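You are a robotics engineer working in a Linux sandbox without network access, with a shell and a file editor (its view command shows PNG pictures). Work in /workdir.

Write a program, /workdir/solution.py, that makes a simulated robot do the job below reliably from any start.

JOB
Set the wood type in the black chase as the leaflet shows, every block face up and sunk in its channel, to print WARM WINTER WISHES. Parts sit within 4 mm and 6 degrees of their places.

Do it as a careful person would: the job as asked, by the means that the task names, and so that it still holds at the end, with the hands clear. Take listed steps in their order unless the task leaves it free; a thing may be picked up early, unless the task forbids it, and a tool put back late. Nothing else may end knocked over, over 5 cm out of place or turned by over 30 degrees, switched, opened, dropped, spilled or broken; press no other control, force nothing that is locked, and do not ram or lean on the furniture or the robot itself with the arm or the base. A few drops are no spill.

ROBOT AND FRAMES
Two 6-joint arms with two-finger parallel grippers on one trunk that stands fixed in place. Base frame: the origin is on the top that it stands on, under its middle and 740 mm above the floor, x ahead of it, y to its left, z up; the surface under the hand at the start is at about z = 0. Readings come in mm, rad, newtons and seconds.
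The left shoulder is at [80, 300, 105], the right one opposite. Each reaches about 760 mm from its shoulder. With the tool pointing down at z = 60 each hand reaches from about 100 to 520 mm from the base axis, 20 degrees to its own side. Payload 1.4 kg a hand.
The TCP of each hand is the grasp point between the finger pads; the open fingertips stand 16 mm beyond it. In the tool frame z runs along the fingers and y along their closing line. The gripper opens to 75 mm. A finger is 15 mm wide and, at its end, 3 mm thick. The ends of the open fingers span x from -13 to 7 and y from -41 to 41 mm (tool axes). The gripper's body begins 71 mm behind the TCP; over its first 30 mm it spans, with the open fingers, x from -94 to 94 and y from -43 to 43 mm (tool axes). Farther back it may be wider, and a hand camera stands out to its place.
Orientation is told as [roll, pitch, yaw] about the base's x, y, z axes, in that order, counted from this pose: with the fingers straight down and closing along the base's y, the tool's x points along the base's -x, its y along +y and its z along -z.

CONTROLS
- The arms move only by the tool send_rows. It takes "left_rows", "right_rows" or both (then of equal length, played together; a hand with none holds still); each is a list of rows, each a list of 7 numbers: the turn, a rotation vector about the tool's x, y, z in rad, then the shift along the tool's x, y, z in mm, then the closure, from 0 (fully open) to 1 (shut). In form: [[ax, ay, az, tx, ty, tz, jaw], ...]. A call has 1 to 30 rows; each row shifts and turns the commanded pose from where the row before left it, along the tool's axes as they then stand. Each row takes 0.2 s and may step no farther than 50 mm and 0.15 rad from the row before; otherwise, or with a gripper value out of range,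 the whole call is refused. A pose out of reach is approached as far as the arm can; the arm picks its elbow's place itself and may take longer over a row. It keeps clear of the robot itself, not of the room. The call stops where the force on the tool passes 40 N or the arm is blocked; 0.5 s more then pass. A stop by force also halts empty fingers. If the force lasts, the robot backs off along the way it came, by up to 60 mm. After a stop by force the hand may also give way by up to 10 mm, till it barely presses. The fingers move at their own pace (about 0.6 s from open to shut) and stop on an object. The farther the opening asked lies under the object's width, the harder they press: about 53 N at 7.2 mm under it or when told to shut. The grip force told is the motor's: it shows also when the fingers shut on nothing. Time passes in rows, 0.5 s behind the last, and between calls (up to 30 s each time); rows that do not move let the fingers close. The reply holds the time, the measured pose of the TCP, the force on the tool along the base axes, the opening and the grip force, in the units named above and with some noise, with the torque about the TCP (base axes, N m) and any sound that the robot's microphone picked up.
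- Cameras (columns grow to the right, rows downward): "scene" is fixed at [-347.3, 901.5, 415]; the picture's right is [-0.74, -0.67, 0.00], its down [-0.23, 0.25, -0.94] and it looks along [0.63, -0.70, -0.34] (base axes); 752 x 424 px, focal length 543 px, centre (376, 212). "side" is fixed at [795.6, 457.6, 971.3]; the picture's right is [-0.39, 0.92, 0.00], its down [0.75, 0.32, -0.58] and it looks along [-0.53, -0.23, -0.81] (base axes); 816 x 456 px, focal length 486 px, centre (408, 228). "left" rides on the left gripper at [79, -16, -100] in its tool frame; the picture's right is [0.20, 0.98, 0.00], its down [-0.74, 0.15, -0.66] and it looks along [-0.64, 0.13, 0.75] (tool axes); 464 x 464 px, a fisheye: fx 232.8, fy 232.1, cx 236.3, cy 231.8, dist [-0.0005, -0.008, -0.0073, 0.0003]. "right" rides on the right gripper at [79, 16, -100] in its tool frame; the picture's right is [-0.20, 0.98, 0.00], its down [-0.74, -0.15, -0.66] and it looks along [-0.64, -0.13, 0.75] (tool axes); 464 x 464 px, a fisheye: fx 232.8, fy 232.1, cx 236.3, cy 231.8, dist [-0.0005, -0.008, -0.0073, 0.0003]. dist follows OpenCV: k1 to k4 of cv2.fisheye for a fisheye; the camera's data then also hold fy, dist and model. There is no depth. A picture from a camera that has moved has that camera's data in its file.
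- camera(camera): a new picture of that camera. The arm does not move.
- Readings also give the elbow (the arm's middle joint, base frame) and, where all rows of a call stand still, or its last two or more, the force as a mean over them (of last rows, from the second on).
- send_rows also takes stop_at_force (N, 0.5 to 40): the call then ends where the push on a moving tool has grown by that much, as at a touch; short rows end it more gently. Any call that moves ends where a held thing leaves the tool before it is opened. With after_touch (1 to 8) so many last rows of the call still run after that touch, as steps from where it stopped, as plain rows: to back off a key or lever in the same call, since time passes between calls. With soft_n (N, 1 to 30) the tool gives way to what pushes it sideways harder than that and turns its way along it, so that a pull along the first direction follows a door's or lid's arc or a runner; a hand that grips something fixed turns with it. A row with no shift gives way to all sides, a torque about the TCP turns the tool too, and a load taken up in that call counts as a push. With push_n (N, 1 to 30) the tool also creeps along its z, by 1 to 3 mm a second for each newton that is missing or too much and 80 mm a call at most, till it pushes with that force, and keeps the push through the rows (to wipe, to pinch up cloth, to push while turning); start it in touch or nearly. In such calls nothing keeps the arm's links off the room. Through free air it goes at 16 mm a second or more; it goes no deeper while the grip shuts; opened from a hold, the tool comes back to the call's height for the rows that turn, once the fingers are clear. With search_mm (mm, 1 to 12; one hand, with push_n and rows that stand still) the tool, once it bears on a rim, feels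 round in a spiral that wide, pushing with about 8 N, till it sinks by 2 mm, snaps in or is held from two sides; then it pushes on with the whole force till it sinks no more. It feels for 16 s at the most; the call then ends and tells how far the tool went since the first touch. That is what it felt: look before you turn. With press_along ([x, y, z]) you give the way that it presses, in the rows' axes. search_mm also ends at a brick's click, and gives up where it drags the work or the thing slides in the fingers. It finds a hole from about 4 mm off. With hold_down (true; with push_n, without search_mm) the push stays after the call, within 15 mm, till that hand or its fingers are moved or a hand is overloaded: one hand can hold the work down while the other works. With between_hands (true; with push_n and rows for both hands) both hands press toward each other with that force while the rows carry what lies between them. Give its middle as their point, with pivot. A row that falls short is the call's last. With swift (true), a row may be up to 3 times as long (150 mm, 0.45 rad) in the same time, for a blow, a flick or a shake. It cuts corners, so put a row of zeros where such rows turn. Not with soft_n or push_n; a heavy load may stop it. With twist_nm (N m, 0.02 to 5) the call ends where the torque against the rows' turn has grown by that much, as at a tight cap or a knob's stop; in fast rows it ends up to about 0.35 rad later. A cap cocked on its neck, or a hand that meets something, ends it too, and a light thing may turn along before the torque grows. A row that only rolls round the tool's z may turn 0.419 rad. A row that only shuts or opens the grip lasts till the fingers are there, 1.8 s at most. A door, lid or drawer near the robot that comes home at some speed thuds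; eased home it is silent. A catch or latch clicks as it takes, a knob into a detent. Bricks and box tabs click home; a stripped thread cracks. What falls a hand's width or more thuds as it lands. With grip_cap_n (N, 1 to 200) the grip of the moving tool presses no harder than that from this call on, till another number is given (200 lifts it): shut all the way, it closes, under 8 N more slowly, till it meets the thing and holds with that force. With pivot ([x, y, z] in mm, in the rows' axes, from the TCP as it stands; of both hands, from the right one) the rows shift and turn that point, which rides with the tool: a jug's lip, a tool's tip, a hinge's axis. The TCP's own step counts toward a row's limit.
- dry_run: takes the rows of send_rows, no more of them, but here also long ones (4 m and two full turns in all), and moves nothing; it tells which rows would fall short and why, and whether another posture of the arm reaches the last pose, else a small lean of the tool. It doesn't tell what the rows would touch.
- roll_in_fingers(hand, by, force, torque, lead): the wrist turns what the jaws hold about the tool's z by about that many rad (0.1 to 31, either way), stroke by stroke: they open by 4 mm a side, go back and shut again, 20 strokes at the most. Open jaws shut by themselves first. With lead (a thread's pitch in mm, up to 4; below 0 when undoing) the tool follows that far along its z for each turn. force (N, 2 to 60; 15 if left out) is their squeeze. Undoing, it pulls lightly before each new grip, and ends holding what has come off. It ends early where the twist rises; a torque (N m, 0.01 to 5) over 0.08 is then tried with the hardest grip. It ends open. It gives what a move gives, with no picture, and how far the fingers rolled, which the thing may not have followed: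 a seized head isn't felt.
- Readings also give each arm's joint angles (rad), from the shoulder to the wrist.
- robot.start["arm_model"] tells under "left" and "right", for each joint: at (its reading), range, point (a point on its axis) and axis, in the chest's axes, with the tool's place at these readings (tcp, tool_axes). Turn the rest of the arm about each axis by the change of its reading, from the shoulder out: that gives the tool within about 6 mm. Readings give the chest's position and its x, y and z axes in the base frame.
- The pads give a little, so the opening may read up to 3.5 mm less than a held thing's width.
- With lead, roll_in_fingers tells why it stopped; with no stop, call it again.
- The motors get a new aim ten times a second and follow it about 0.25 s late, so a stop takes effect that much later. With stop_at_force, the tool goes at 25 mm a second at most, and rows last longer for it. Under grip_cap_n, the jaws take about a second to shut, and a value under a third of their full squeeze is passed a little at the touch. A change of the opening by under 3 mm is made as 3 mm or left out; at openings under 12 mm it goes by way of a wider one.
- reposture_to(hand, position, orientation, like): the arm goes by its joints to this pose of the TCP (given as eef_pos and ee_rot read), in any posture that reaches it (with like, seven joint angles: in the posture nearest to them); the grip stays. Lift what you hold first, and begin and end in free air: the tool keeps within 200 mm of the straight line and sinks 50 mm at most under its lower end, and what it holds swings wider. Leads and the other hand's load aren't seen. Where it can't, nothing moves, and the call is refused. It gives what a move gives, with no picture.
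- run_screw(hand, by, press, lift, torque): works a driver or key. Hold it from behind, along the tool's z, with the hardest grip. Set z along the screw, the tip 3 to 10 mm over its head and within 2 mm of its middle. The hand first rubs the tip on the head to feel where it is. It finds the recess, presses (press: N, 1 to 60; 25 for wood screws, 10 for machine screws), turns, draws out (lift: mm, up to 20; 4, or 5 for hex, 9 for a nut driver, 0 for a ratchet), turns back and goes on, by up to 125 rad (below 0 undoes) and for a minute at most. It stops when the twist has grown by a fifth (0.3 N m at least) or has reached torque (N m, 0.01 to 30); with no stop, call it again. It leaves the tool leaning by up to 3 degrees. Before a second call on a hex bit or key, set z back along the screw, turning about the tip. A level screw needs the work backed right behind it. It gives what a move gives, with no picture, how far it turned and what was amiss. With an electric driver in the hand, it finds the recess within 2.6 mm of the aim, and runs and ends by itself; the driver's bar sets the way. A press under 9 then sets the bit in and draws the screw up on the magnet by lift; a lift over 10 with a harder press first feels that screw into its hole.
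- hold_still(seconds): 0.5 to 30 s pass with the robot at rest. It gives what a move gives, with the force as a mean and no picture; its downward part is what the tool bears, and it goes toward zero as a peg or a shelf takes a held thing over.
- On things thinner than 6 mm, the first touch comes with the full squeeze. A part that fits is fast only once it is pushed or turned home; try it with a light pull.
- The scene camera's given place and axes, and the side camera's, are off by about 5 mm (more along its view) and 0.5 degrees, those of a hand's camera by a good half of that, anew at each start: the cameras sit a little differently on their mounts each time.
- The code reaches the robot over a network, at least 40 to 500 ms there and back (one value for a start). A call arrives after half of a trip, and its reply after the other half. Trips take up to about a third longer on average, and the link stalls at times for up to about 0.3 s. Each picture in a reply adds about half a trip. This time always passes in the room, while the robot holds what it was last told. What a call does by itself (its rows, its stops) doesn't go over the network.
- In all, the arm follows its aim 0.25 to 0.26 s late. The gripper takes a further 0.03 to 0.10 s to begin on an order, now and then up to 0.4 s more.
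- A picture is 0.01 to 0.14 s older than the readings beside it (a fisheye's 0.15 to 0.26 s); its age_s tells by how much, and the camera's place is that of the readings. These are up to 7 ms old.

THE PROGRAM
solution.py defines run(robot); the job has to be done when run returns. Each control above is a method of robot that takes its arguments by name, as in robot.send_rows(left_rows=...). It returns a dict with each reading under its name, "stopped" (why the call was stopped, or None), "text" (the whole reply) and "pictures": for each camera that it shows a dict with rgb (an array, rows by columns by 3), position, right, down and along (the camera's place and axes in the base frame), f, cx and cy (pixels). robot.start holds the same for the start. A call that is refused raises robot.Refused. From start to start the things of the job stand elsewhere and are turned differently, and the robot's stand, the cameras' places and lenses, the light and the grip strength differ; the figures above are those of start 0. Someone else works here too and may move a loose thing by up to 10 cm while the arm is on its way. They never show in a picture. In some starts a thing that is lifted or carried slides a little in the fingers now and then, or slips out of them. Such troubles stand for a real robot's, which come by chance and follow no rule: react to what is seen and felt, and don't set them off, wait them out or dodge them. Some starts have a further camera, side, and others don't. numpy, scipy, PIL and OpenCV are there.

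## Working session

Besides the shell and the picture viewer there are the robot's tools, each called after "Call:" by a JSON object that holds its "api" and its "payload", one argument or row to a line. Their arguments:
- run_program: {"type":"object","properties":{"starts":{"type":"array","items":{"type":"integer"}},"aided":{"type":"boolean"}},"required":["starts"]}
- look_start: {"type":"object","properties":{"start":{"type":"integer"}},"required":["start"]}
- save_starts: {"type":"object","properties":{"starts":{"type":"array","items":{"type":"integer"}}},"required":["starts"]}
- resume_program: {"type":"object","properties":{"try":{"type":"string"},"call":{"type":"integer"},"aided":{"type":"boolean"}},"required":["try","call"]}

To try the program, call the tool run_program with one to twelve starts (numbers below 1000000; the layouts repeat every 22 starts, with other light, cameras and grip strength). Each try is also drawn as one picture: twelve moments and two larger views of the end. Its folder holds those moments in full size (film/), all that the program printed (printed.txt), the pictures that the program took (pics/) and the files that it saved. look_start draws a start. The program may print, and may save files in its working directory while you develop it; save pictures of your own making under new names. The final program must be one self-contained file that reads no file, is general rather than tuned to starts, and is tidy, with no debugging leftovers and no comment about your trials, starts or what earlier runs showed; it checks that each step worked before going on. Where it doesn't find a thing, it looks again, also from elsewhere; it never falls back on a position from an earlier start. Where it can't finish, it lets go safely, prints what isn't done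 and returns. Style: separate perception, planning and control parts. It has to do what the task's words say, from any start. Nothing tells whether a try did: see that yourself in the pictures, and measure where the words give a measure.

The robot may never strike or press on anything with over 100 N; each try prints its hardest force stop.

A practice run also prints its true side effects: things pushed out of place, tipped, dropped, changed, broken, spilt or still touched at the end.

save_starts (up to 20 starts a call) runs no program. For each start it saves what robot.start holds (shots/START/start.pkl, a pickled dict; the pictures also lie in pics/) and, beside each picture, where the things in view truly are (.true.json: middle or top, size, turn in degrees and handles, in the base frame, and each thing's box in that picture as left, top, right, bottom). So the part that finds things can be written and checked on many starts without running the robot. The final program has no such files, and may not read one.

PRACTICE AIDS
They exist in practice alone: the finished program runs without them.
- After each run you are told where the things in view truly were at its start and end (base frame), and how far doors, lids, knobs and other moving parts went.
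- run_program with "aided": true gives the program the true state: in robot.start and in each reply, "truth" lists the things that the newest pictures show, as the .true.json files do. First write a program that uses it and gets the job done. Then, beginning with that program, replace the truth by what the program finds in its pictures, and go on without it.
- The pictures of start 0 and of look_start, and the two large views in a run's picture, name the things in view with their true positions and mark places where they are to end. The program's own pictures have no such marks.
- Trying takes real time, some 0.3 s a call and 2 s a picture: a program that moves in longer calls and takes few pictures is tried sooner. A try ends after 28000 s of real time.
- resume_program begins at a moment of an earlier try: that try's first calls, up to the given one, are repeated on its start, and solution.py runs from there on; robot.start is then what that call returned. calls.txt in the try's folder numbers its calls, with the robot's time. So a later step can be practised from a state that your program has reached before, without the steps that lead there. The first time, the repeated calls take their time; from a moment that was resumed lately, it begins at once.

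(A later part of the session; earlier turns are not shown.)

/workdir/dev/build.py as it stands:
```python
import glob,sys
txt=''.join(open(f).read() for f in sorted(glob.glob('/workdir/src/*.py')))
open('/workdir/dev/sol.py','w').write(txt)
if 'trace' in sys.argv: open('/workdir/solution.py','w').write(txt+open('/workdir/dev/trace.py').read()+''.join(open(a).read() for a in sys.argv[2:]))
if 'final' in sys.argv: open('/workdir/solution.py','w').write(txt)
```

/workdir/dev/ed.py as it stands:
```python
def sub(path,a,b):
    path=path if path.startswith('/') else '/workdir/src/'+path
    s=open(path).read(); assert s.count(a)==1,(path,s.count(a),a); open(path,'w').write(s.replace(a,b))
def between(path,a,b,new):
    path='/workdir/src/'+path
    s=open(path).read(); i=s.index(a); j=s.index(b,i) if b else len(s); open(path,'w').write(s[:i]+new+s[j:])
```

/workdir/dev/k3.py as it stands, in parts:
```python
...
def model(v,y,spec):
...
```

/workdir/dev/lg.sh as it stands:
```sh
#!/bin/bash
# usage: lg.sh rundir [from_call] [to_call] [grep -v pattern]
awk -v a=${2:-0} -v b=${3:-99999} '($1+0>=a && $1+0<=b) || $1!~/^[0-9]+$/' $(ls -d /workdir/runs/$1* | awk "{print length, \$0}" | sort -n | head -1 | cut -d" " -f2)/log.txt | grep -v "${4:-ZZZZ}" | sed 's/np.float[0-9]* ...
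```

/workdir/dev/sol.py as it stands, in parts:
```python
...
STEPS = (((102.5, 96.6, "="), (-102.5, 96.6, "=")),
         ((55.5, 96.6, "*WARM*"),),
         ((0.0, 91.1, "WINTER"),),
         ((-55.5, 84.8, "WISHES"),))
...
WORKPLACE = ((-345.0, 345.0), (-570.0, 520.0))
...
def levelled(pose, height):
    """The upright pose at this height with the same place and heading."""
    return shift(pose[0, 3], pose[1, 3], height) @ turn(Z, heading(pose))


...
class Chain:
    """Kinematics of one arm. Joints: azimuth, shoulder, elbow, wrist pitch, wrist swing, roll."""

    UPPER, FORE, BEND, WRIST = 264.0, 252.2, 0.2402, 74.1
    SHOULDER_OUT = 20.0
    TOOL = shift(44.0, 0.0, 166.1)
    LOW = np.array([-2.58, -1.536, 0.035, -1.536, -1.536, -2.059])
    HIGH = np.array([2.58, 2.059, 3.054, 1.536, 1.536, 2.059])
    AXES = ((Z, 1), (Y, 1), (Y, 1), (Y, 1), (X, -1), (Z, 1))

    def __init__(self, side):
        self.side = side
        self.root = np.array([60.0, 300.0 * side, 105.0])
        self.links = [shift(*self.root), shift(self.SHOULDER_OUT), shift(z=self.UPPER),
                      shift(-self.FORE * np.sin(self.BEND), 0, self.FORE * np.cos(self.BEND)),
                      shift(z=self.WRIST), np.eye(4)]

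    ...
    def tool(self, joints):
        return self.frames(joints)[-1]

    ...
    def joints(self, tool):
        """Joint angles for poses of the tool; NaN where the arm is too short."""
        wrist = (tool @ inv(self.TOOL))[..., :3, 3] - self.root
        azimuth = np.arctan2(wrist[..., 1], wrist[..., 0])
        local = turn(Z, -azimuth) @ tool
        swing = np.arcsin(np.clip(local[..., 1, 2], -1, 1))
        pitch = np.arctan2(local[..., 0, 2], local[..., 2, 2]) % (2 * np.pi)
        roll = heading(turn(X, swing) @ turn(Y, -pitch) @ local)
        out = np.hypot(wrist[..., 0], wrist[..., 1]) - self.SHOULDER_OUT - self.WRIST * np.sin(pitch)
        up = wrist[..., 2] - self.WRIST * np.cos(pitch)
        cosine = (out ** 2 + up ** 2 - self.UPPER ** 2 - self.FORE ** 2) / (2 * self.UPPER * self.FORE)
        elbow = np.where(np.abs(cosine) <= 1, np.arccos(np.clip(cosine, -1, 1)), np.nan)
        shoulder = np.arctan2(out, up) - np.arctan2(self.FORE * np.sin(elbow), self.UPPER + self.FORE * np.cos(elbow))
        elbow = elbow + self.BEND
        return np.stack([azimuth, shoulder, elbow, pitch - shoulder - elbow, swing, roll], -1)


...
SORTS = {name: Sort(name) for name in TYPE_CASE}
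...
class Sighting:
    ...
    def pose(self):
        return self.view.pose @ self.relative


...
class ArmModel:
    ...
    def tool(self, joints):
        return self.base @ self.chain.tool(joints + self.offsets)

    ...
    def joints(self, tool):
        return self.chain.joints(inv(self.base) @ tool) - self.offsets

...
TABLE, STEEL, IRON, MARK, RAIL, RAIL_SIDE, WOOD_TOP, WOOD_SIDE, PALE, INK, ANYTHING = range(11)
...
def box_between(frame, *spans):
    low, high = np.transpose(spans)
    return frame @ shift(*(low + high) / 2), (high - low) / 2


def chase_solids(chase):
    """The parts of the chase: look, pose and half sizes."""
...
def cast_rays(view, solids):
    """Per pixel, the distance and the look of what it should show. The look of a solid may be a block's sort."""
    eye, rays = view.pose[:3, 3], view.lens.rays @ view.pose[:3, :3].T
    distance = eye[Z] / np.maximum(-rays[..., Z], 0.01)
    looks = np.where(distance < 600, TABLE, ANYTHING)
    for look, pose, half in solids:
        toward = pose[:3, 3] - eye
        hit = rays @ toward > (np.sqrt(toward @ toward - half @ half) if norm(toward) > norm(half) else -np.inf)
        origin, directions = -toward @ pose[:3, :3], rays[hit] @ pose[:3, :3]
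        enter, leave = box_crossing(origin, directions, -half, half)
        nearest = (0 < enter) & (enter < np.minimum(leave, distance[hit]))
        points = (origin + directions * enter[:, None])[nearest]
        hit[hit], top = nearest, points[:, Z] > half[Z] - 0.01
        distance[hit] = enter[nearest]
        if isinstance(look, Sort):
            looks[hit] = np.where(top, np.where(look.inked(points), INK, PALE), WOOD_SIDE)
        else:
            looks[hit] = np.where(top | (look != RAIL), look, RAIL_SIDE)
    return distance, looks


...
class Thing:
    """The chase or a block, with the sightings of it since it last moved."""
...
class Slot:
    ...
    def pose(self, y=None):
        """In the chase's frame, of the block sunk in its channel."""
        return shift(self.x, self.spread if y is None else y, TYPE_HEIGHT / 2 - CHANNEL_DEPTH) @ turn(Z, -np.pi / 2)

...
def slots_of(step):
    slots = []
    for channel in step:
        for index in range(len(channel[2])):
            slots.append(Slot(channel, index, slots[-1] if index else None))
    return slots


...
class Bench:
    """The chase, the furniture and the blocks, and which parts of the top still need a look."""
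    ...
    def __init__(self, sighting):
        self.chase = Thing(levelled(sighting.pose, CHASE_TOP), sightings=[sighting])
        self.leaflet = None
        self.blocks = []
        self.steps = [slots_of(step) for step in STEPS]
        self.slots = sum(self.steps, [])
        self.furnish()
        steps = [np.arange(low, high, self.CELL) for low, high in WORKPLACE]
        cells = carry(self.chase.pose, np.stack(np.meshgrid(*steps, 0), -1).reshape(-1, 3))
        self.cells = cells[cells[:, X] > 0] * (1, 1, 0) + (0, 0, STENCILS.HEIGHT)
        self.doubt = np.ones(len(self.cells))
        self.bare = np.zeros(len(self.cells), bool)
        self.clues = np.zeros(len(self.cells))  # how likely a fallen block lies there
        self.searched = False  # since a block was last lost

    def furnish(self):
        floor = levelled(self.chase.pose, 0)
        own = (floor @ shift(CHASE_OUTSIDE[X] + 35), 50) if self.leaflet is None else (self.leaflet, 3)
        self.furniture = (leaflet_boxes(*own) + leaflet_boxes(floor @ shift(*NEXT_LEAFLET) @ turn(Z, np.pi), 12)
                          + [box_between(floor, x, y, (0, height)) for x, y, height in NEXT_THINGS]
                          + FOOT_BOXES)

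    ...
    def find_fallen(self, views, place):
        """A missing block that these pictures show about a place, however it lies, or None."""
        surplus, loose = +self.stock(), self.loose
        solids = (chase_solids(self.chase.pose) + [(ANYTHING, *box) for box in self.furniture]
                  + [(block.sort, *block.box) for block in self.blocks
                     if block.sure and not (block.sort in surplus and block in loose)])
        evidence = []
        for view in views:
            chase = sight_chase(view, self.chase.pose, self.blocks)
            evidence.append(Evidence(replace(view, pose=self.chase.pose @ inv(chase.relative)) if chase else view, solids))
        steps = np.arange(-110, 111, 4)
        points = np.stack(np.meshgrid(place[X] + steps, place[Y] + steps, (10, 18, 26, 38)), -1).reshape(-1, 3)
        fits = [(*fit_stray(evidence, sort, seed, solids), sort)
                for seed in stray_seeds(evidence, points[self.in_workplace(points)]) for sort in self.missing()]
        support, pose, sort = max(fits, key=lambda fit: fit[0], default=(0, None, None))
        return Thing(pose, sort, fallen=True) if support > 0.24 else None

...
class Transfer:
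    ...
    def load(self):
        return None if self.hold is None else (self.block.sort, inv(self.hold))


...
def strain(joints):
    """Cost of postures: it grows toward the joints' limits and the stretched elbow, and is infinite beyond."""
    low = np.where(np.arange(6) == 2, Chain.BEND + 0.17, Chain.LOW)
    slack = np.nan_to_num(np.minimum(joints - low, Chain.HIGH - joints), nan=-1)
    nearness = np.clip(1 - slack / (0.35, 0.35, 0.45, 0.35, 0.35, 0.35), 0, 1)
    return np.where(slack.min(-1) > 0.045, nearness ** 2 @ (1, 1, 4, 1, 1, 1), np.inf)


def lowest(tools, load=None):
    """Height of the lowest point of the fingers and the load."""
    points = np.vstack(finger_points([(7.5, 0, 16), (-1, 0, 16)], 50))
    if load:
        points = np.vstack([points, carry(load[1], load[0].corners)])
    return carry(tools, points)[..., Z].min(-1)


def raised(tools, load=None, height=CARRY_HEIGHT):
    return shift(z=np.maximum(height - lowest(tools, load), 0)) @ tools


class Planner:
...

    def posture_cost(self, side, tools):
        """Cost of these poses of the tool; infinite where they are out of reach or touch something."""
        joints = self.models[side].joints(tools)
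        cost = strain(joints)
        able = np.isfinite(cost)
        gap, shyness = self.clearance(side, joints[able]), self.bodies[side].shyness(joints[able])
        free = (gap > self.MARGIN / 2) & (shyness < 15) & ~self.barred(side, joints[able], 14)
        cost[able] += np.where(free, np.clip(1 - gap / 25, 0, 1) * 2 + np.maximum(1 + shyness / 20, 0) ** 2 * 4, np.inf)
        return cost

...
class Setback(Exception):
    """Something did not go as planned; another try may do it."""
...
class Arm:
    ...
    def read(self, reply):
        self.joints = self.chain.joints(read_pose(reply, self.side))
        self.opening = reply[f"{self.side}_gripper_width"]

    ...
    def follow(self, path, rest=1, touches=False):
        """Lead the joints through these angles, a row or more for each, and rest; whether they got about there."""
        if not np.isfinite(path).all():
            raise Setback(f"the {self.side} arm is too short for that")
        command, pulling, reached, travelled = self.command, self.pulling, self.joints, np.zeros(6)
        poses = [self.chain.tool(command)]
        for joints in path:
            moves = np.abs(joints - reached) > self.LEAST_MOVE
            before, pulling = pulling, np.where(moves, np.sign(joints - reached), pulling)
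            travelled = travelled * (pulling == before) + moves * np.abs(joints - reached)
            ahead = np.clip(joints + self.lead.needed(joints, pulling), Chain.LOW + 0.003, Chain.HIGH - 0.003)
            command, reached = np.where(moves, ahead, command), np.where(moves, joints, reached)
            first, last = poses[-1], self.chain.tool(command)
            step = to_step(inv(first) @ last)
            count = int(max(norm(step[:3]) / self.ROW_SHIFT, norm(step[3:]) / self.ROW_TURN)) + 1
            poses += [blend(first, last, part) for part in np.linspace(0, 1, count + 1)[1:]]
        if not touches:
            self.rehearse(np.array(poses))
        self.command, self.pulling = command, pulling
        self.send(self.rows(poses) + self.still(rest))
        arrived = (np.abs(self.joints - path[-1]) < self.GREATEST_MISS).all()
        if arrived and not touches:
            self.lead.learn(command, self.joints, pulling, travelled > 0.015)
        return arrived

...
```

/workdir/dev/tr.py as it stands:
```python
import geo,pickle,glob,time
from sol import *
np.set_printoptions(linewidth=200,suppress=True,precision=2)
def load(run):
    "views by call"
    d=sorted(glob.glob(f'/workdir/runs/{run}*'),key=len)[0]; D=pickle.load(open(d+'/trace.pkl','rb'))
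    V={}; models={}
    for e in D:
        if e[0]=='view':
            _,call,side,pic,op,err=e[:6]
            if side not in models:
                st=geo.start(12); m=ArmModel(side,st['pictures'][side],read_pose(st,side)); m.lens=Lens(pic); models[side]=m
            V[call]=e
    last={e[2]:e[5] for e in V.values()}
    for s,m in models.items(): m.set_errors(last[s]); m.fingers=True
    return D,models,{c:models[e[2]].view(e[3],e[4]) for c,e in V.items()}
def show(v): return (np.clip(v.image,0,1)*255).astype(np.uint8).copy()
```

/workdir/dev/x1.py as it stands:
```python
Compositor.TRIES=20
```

```bash
cd /workdir/dev; cat ../src/f_calib.py; W=400 ./lg.sh 023_start44 0 999 | grep calib | tail -1; grep -A1 calib /workdir/runs/023_start44/log.txt | tail -3
```

```text
# ---- What the readings mean: each arm's errors, found from the things that its camera sees ----

class ArmModel:
    """Where a hand and its camera truly are for given joint readings."""

    BASE, OFFSETS, MOUNT = slice(0, 6), slice(6, 12), slice(12, 18)
    LEEWAY = np.r_[(6.0,) * 3, (0.015,) * 3, (0.015,) * 3, (0.055,) * 3, (2.0, 2.0, 4.0), (0.005,) * 3]

    def __init__(self, side, picture, tool):
        self.side = side
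        self.chain = Chain(1 if side == "left" else -1)
        self.lens = Lens(picture)
        self.told_mount = inv(tool) @ told_pose(picture)
        self.fingers = None  # their sighting
        self.set_errors(np.zeros(len(self.LEEWAY)))

    def set_errors(self, errors):
        self.errors = errors
        self.base = shift(*self.chain.root) @ to_pose(errors[self.BASE]) @ shift(*-self.chain.root)
        self.offsets = errors[self.OFFSETS]
        self.mount = self.told_mount @ to_pose(errors[self.MOUNT])

    def tool(self, joints):
        return self.base @ self.chain.tool(joints + self.offsets)

    def camera(self, joints):
        return self.tool(joints) @ self.mount

    def joints(self, tool):
        return self.chain.joints(inv(self.base) @ tool) - self.offsets

    def twists(self, joints):
        return adjoint(self.base) @ self.chain.twists(joints + self.offsets)

    def error_twists(self, joints):
        """Per error (columns), the step of the base frame that it gives the camera."""
        return np.hstack([adjoint(self.base @ shift(*self.chain.root)), self.twists(joints),
                          adjoint(self.camera(joints))])

    def view(self, picture, opening):
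        joints = self.chain.joints(told_pose(picture) @ inv(self.told_mount))
        return View(self.side, self.lens, np.float32(picture["rgb"]) / 255, self.clear_of_hand(opening), joints,
                    self.camera(joints))

    def clear_of_hand(self, opening, for_held=False):
        """1 for the pixels in which neither the hand nor the lens's rim hides the room, or a thing between the fingers."""
        rays = self.lens.rays @ self.mount[:3, :3].T
        hidden = np.uint8((self.lens.rays[..., Z] < 0.495) | (-rays[..., X] > 1.55 * rays[..., Z]))
        for finger in finger_points(FINGER_BACK + FINGER_HEEL + FINGER_REST, opening):
            if not for_held or self.mount[1, 3] * np.sign(finger[:, Y].mean()) > opening / 2 + 2:
                outline = self.lens.project(carry(inv(self.mount), finger))
                cv2.fillConvexPoly(hidden, cv2.convexHull(np.int32(outline.round())), 1)
        rim = 5 if self.fingers else 15
        return np.float32(1 - cv2.dilate(hidden, cv2.getStructuringElement(cv2.MORPH_ELLIPSE, (rim, rim))))


def told_pose(picture):
    pose = shift(*picture["position"])
    pose[:3, :3] = Rotation.from_matrix(np.transpose([picture[axis] for axis in ("right", "down", "along")])).as_matrix()
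    return pose


def calibrate(models, landmarks):
    """Adjust the arms' errors and the places of things that lie flat till they agree with all sightings."""
    count = len(ArmModel.LEEWAY)
    span = {side: slice(i * count, (i + 1) * count) for i, side in enumerate(models)}
    first = count * len(models)
    prior = np.r_[np.tile(ArmModel.LEEWAY, len(models)), np.tile((1e3, 1e3, 10), len(landmarks))] ** -2.0
    for tolerance in (1e4, 300, 30, 15, 15):
        errors = np.concatenate([model.errors for model in models.values()] + [np.zeros(3 * len(landmarks))])
        information, pull = np.diag(prior), prior * errors
        equations = []
        for side, model in models.items():
            if model.fingers:
                jacobian = np.zeros((6, len(prior)))
                jacobian[:, span[side]][:, model.MOUNT] = -adjoint(model.mount)
                equations.append((jacobian, to_step(inv(model.mount @ model.fingers.relative)), model.fingers.covariance))
        for i, landmark in enumerate(landmarks):
            inward = adjoint(inv(landmark.pose))
            for sighting in landmark.sightings:
                model, joints = models[sighting.view.side], sighting.view.joints
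                twists = inward @ model.error_twists(joints)
                jacobian = np.zeros((6, len(prior)))
                jacobian[:, span[model.side]] = -twists
                jacobian[:, first + 3 * i:first + 3 * i + 3] = np.eye(6)[:, [0, 1, 5]]
                play = twists[:, model.OFFSETS] * 0.002
                noise = 5 * sighting.covariance + play @ play.T + np.diag([0.05] * 3 + [0] * 3)
                equations.append((jacobian, to_step(inv(model.camera(joints) @ sighting.relative) @ landmark.pose), noise))
        for jacobian, error, noise in equations:
            weight = inv(noise)
            weight /= 1 + error @ weight @ error / tolerance
            information += jacobian.T @ weight @ jacobian
            pull += jacobian.T @ weight @ error
        step = -np.linalg.solve(information, pull)
        for side, model in models.items():
            model.set_errors(model.errors + step[span[side]])
        for landmark, (x, y, angle) in zip(landmarks, step[first:].reshape(-1, 3)):
            landmark.pose = landmark.pose @ shift(x, y) @ turn(Z, angle)

 138 266.6 calib (323.2 231.6 15.7 | 0.0 0.0 2.1) [([ 8, 3, -10, -2, -5, 14, 14, 14, -36, 136, 22, -4, 2, 0, -2, -2, 6, -2]), ([ -8, -3, 3, -17, -9, 17, 17, 6, -6, -60, 15, 5, -1, -1, 1, -2, -2, -6])]
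--
 138  266.6 calib (323.2 231.6 15.7 | 0.0 0.0 2.1) [array([  8,   3, -10,  -2,  -5,  14,  14,  14, -36, 136,  22,  -4,   2,   0,  -2,  -2,   6,  -2]), array([ -8,  -3,   3, -17,  -9,  17,  17,   6,  -6, -60,  15,   5,  -1,  -1,   1,  -2,  -2,  -6])]
 138  266.6 block R True (274.6 492.9 11.5 | 0.0 0.0 16.4) 4 [0.05 0.07 0.06 0.07]
```

```bash
cd /workdir/dev; cat > a3.py <<'EOF'
import tr
from sol import *
np.set_printoptions(linewidth=200,suppress=True,precision=3)
D,M,V=tr.load('023_start44'); m=M['left']
for q in ([-.667,.969,.642,1.327,-.027,-1.576],[-.667,.898,.643,1.345,-.025,-1.578],[-.823,.9,.635,1.358,-.029,-1.58],[-.823,.967,.64,1.35,-.03,-1.577],[-.824,.797,.822,1.402,-.03,-1.578],[-.822,.489,1.127,1.448,-.035,-1.575],[.578,1.076,.589,1.317,-.515,-1.47],[.6,1.053,.684,1.356,-.51,-1.44],[-.2,.274,1.398,1.461,0,-.6],[1.4,.265,1.411,1.471,0,-.6],[1.397,-.3,1.96,1.489,0,1.2],[-.6,.07,1.633,1.447,0,1.8]):
    q=np.array(q); print(q, q+m.offsets, m.chain.joints(m.tool(q)))
EOF
python3 a3.py; grep -h -A1 " calib" /workdir/runs/01[7-9]*/log.txt /workdir/runs/02*/log.txt | grep calib | awk '{print}' | wc -l
for d in /workdir/runs/01[7-9]* /workdir/runs/02[0-3]*; do [ -f $d/log.txt ] && grep " calib" $d/log.txt | tail -1 | sed 's/array//g; s/  */ /g' | python3 -c "
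import sys,re
l=sys.stdin.read(); a=re.findall(r'\(\[(.*?)\]\)',l); print('$(basename $d)',[[int(x) for x in b.split(',')][6:12] for b in a])"; done
```

```text
[-0.667  0.969  0.642  1.327 -0.027 -1.576] [-0.653  0.983  0.606  1.463 -0.005 -1.58 ] [-0.624  1.007  0.59   1.449 -0.005 -1.565]
[-0.667  0.898  0.643  1.345 -0.025 -1.578] [-0.653  0.912  0.607  1.481 -0.003 -1.582] [-0.624  0.928  0.608  1.458 -0.004 -1.567]
[-0.823  0.9    0.635  1.358 -0.029 -1.58 ] [-0.809  0.914  0.599  1.494 -0.007 -1.584] [-0.779  0.918  0.623  1.461 -0.007 -1.568]
[-0.823  0.967  0.64   1.35  -0.03  -1.577] [-0.809  0.981  0.604  1.486 -0.008 -1.581] [-0.779  0.993  0.612  1.46  -0.007 -1.565]
[-0.824  0.797  0.822  1.402 -0.03  -1.578] [-0.81   0.811  0.786  1.538 -0.008 -1.582] [-0.779  0.819  0.804  1.507 -0.006 -1.565]
[-0.822  0.489  1.127  1.448 -0.035 -1.575] [-0.808  0.503  1.091  1.584 -0.013 -1.579] [-0.774  0.507  1.118  1.548 -0.01  -1.56 ]
[ 0.578  1.076  0.589  1.317 -0.515 -1.47 ] [ 0.592  1.09   0.553  1.453 -0.493 -1.474] [ 0.603  1.189  0.391  1.51  -0.497 -1.479]
[ 0.6    1.053  0.684  1.356 -0.51  -1.44 ] [ 0.614  1.067  0.648  1.492 -0.488 -1.444] [ 0.624  1.142  0.536  1.523 -0.493 -1.449]
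[-0.2    0.274  1.398  1.461  0.    -0.6  ] [-0.186  0.288  1.362  1.597  0.022 -0.604] [-0.158  0.308  1.368  1.565  0.023 -0.591]
[ 1.4    0.265  1.411  1.471  0.    -0.6  ] [ 1.414  0.279  1.375  1.607  0.022 -0.604] [ 1.409  0.291  1.4    1.57   0.014 -0.623]
[ 1.397 -0.3    1.96   1.489  0.     1.2  ] [ 1.411 -0.286  1.924  1.625  0.022  1.196] [ 1.39  -0.275  1.957  1.582  0.013  1.162]
[-0.6    0.07   1.633  1.447  0.     1.8  ] [-0.586  0.084  1.597  1.583  0.022  1.796] [-0.548  0.095  1.618  1.544  0.026  1.819]
289
017_start24 [[3, 4, 0, 10, -22, 60], [0, 13, 8, -13, 14, -1]]
017_start27 [[-4, 7, -12, 11, -30, 62], [-8, 17, 3, 65, -11, 18]]
017_start28 [[11, 15, -6, 70, -47, -108], [12, 2, 6, -46, -24, 35]]
017_start29 [[-8, 4, -13, -39, -45, -30], [-11, 4, 3, 66, -28, 22]]
017_start31 [[-5, 20, 9, -38, -15, -22], [-1, 11, 4, 14, -30, -4]]
017_start33 [[8, -2, 1, 46, 46, -29], [11, 11, -9, -49, -6, -7]]
017_start35 [[1, 7, -4, -17, 7, 11], [6, 10, -7, -45, -28, 49]]
017_start36 [[-5, 16, -2, -56, -16, 15], [-12, 8, 8, 12, 38, 47]]
017_start37 [[4, 25, -20, 88, 25, -44], [9, 1, 14, -27, 21, -102]]
017_start38 [[-3, 12, -4, 5, 19, 40], [2, 5, 2, 3, 1, -50]]
017_start39 [[-6, 9, 1, -23, 9, 82], [-2, 7, 4, 14, -12, 63]]
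017_start40 [[-13, 5, 0, -95, -4, 57], [-3, 12, 7, -22, -52, 41]]
018_start46 [[4, 7, -3, 5, -11, 68], [-4, 14, -2, 2, 13, 2]]
018_start49 [[-4, 8, -19, 15, -31, 62], [-8, 11, 13, 59, -9, 19]]
018_start50 [[11, 19, -4, 66, -48, -113], [12, 8, 2, -43, -25, 35]]
018_start53 [[-5, 19, 14, -40, -16, -21], [-2, 21, 3, 14, -23, -2]]
018_start55 [[8, 2, 8, 44, 44, -38], [13, 14, 6, -67, -5, -10]]
018_start62 [[-10, 9, 5, -97, -9, 60], [-5, -2, 1, -13, -48, 36]]
019_start47 []
020_start47 []
021_start47 []
022_start28 []
023_start44 [[14, 14, -36, 136, 22, -4], [17, 6, -6, -60, 15, 5]]
023_start48 [[1, 15, -5, 31, -3, -25], [4, 0, -1, 15, -9, 37]]
```

```bash
cd /workdir/dev; cat ed.py; grep -n "strain(\|\.joints(" ../src/*.py | cut -c1-170; cat hunt2.py | head -50
```

```text
def sub(path,a,b):
    path=path if path.startswith('/') else '/workdir/src/'+path
    s=open(path).read(); assert s.count(a)==1,(path,s.count(a),a); open(path,'w').write(s.replace(a,b))
def between(path,a,b,new):
    path='/workdir/src/'+path
    s=open(path).read(); i=s.index(a); j=s.index(b,i) if b else len(s); open(path,'w').write(s[:i]+new+s[j:])
../src/f_calib.py:31:        return self.chain.joints(inv(self.base) @ tool) - self.offsets
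../src/f_calib.py:42:        joints = self.chain.joints(told_pose(picture) @ inv(self.told_mount))
../src/i_plan.py:154:def strain(joints):
../src/i_plan.py:194:        joints = chain.joints(tools)
../src/i_plan.py:195:        joints = joints[(strain(joints) < 1.2) & (tools[:, 0, 3] > 20)]
../src/i_plan.py:213:        joints = self.models[side].joints(tools)
../src/i_plan.py:214:        cost = strain(joints)
../src/i_plan.py:228:        path = model.joints(raised(tools, load, min(1.5 * CARRY_HEIGHT, *lowest(tools[[0, -1]], load))))
../src/i_plan.py:304:        joints = self.models[side].joints(np.stack([tools, tools @ shift(z=-25)]))
../src/i_plan.py:305:        cost = self.site_costs(side, shift(z=TYPE_HEIGHT + 10) @ tools) + strain(joints).max(0)
../src/i_plan.py:363:            rough = (strain(self.models[side].joints(spots @ grip.hold)) + crowding
../src/i_plan.py:364:                     + strain(self.models[next_side].joints(spots @ next_grip.hold)))
../src/i_plan.py:383:                bound = costs + strain(self.models[side].joints(goals @ grip.hold))
../src/j_control.py:72:        self.joints = self.chain.joints(read_pose(reply, self.side))
../src/j_control.py:159:        self.follow(self.model.joints(np.array(tools)), **how)
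../src/j_control.py:179:        goal = aim = self.model.joints(tool)
../src/k_job.py:296:        if not self.go_to(arm, arm.model.joints(raised(tool, load)), load):
from drops import *
from hunt0 import bench_of
from sol import *
def draw_box(im,v,sort,pose,p,r=55,k=2.5):
    c=v.pixels(np.array([p]))[0]; f=lambda P:np.int32((v.pixels(carry(pose,P))-c+r)*k*8)
    C=sort.corners; eye=inv(pose)@v.pose[:,3]
    for part,n,o in sort.faces:
        if n@(eye[:3]-o[0])>0 and part!=SHOULDER: cv2.polylines(im,[f(o)],True,(0,255,255),1,cv2.LINE_AA,3)
    if eye[2]>11: cv2.polylines(im,[f(spaced(C[4:]*(.97,.9,1),9,True))],True,(255,0,255),1,cv2.LINE_AA,3)
if __name__=='__main__':
  ims=[]; runs=['018_start'+a for a in sys.argv[2].split(',')]
  for c in cases(runs):
    if len(sys.argv)>3 and c['id'] not in sys.argv[3:]: continue
    b=bench_of(c); t=time.time(); sort=SORTS[c['name']]
    solids=chase_solids(b.chase.pose)+[(k.sort,*k.box) for k in b.blocks]+[(ANYTHING,*x) for x in b.furniture]
    ev=[Evidence(v,solids) for v in c['views']]
    g=np.arange(-56,57,4.)*(1.6 if c["id"] in ("49.5","53.5") else 1); P=np.stack(np.meshgrid(g,g,(10,18,26,38)),-1).reshape(-1,3)+c['place']*(1,1,0)
    seeds=stray_seeds(ev,P); t1=time.time()
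    R=[fit_stray(ev,sort,s,solids) for s in seeds]
    tr=c['truth']
    if not R: print(c['id'],c['name'],'NO SEED'); continue
    s,pose=max(R,key=lambda r:r[0])
    print(c['id'],c['on'],c['name'],[round(float(r[0]),2) for r in R],'z %.0f tilt %.0f'%(pose[2,3],np.degrees(np.arccos(pose[2,2]))),tr and ('true',tr['centre'][2],tr['tilt']),'%.0f %.0fs'%(t1-t,time.time()-t1),flush=True)
    for v in c['views']:
        im=crop(v,pose[:3,3],44,2); draw_box(im,v,sort,pose,pose[:3,3],44,2); cv2.putText(im,c['id']+c['name'],(3,14),0,0.5,(255,255,0)); ims.append(im)
  geo.save(sys.argv[1],geo.grid(ims,8))
```

```bash
cd /workdir/dev; PYTHONPATH=. python3 - <<'EOF'
from ed import *
sub('c_geometry.py','''    def joints(self, tool):
        """Joint angles for poses of the tool; NaN where the arm is too short."""''','''    def joints(self, tool, nearest=False):
        """Joint angles for poses of the tool. Where the arm is too short they are NaN, or else the nearest ones."""''')
sub('c_geometry.py','''        elbow = np.where(np.abs(cosine) <= 1, np.arccos(np.clip(cosine, -1, 1)), np.nan)
''','''        elbow = np.where(nearest | (np.abs(cosine) <= 1), np.arccos(np.clip(cosine, -1, 0.99 if nearest else 1)), np.nan)
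''')
sub('f_calib.py','''    def joints(self, tool):
        return self.chain.joints(inv(self.base) @ tool) - self.offsets
''','''    def joints(self, tool, nearest=False):
        return self.chain.joints(inv(self.base) @ tool, nearest) - self.offsets

    def slack(self, joints):
        """How far each joint is from its limits, which its error brings nearer: the wrist's most with the arm stretched."""
        bend, errors = joints[..., 2] - Chain.BEND, self.offsets * np.ones_like(joints)
        errors[..., 3] *= 0.45 * (1 + 1 / np.maximum(bend, 0.1))
        slack = np.minimum(joints - Chain.LOW + np.minimum(errors + Chain.TO_STOP, 0),
                           Chain.HIGH - joints - np.maximum(errors - Chain.TO_STOP, 0))
        slack[..., 2] = np.minimum(slack[..., 2], bend - 0.17)
        return np.nan_to_num(slack, nan=-1)
''')
sub('c_geometry.py','''    AXES = ((Z, 1)''','''    TO_STOP = 0.035  # from these limits to the joints' hard stops
    AXES = ((Z, 1)''')
between('i_plan.py','def strain(joints):','def lowest(','''def strain(model, joints):
    """Cost of postures: it grows toward the joints' limits and the stretched elbow, and is infinite beyond."""
    slack = model.slack(joints)
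    nearness = np.clip(1 - slack / (0.35, 0.35, 0.45, 0.35, 0.35, 0.35), 0, 1)
    return np.where(slack.min(-1) > 0.045, nearness ** 2 @ (1, 1, 4, 1, 1, 1), np.inf)


''')
sub('i_plan.py','(strain(joints) < 1.2)','(strain(self.models[side], joints) < 1.2)')
sub('i_plan.py','cost = strain(joints)','cost = strain(self.models[side], joints)')
sub('i_plan.py','+ strain(joints).max(0)','+ strain(self.models[side], joints).max(0)')
sub('i_plan.py','''            rough = (strain(self.models[side].joints(spots @ grip.hold)) + crowding
                     + strain(self.models[next_side].joints(spots @ next_grip.hold)))''','''            rough = crowding + self.least_cost(side, spots @ grip.hold) + self.least_cost(next_side, spots @ next_grip.hold)''')
sub('i_plan.py','costs + strain(self.models[side].joints(goals @ grip.hold))','costs + self.least_cost(side, goals @ grip.hold)')
sub('i_plan.py','''    def posture_cost(self, side, tools):''','''    def least_cost(self, side, tools):
        return strain(self.models[side], self.models[side].joints(tools))

    def posture_cost(self, side, tools):''')
sub('j_control.py','self.model.joints(np.array(tools))','self.model.joints(np.array(tools), nearest=True)')
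sub('j_control.py','goal = aim = self.model.joints(tool)','goal = aim = self.model.joints(tool, nearest=True)')
sub('j_control.py','''        if not np.isfinite(path).all():
            raise Setback(f"the {self.side} arm is too short for that")
''','')
sub('k_job.py','arm.model.joints(raised(tool, load)), load)','arm.model.joints(raised(tool, load), nearest=True), load)')
sub('g_stray.py','''    distance = eye[Z] / np.maximum(-rays[..., Z], 0.01)
    looks = np.where(distance < 600, TABLE, ANYTHING)
''','''    distance, looks = np.full(rays.shape[:2], 600.0), np.full(rays.shape[:2], ANYTHING)
''')
sub('h_bench.py','''        solids = (chase_solids(self.chase.pose) + [(ANYTHING, *box) for box in self.furniture]
''','''        solids = ([(TABLE, *box_between(levelled(self.chase.pose, 0), *WORKPLACE, (-50, 0)))]
                  + chase_solids(self.chase.pose) + [(ANYTHING, *box) for box in self.furniture]
''')
sub('h_bench.py','''        self.steps = [slots_of(step) for step in STEPS]
        self.slots = sum(self.steps, [])
''','''        self.slots = [slot for step in STEPS for slot in slots_of(step)]
''')
EOF
python3 build.py; grep -n "\.steps" ../src/*.py; cat > a4.py <<'EOF'
import tr,sys
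from sol import *
D,M,V=tr.load(sys.argv[1])
for h in [d for d in D if d[0]=='hunt']:
    _,calls,place,res,chase,leaf,blocks=h
    class S: pose=chase
    b=Bench(S); b.leaflet=leaf; b.furnish(); b.blocks=[Thing(p,SORTS[n],s) for n,p,s in blocks]
    r=b.find_fallen([V[c] for c in calls],place)
    print(calls,res and (res[0],res[1][:3,3].round()),r and (r.sort.name,r.pose[:3,3].round()))
EOF
python3 a4.py 023_start44; python3 a4.py 023_start48
```

```text
[143, 146, 149, 152] ('E', array([ 739., -251.,   22.])) None
[155, 159, 162] None None
[200, 203, 207, 210] ('=', array([474., 469.,   7.])) ('=', array([474., 470.,   8.]))
[367, 370, 373, 376] ('*', array([228.,  66.,  19.])) ('*', array([228.,  66.,  19.]))
[149, 152, 155, 158] ('*', array([366., -51.,  27.])) ('*', array([367., -51.,  26.]))
[228, 231, 234, 237] ('W', array([ 219., -514.,   19.])) ('W', array([ 219., -514.,   20.]))
[240, 243, 246, 249] ('W', array([ 220., -517.,   17.])) ('W', array([ 220., -516.,   17.]))
[269, 272, 275, 278] ('W', array([ 205., -512.,   21.])) ('W', array([ 204., -512.,   21.]))
```

```bash
cd /workdir/dev; python3 p1.py 0 2 8 | cut -c1-300; python3 build.py trace x1.py
```

```text
0 220 [[206.0, 355.0], [206.0, -355.0]] =l =r *l Wl Arl Rl Ml{-1} *l Wl Il Nrl Tl El Rl Wll Il7l s h e s 10
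2 -82 [[256.0, 300.0], [206.0, -355.0]] =r =l *r Wr Ar Rlr Mlr *r Wlr Ir Nr Tr El Rl7l Wrr Ir s h e s 11
8 -192 [[173.0, 193.0], [206.0, -355.0]] =r =l *r Wlr Ar Rr Ml7r *r9{-3}r Wr8r Ir Nr Tr Elr Rlr Wr9{-7}r Ir s h e s 12
```

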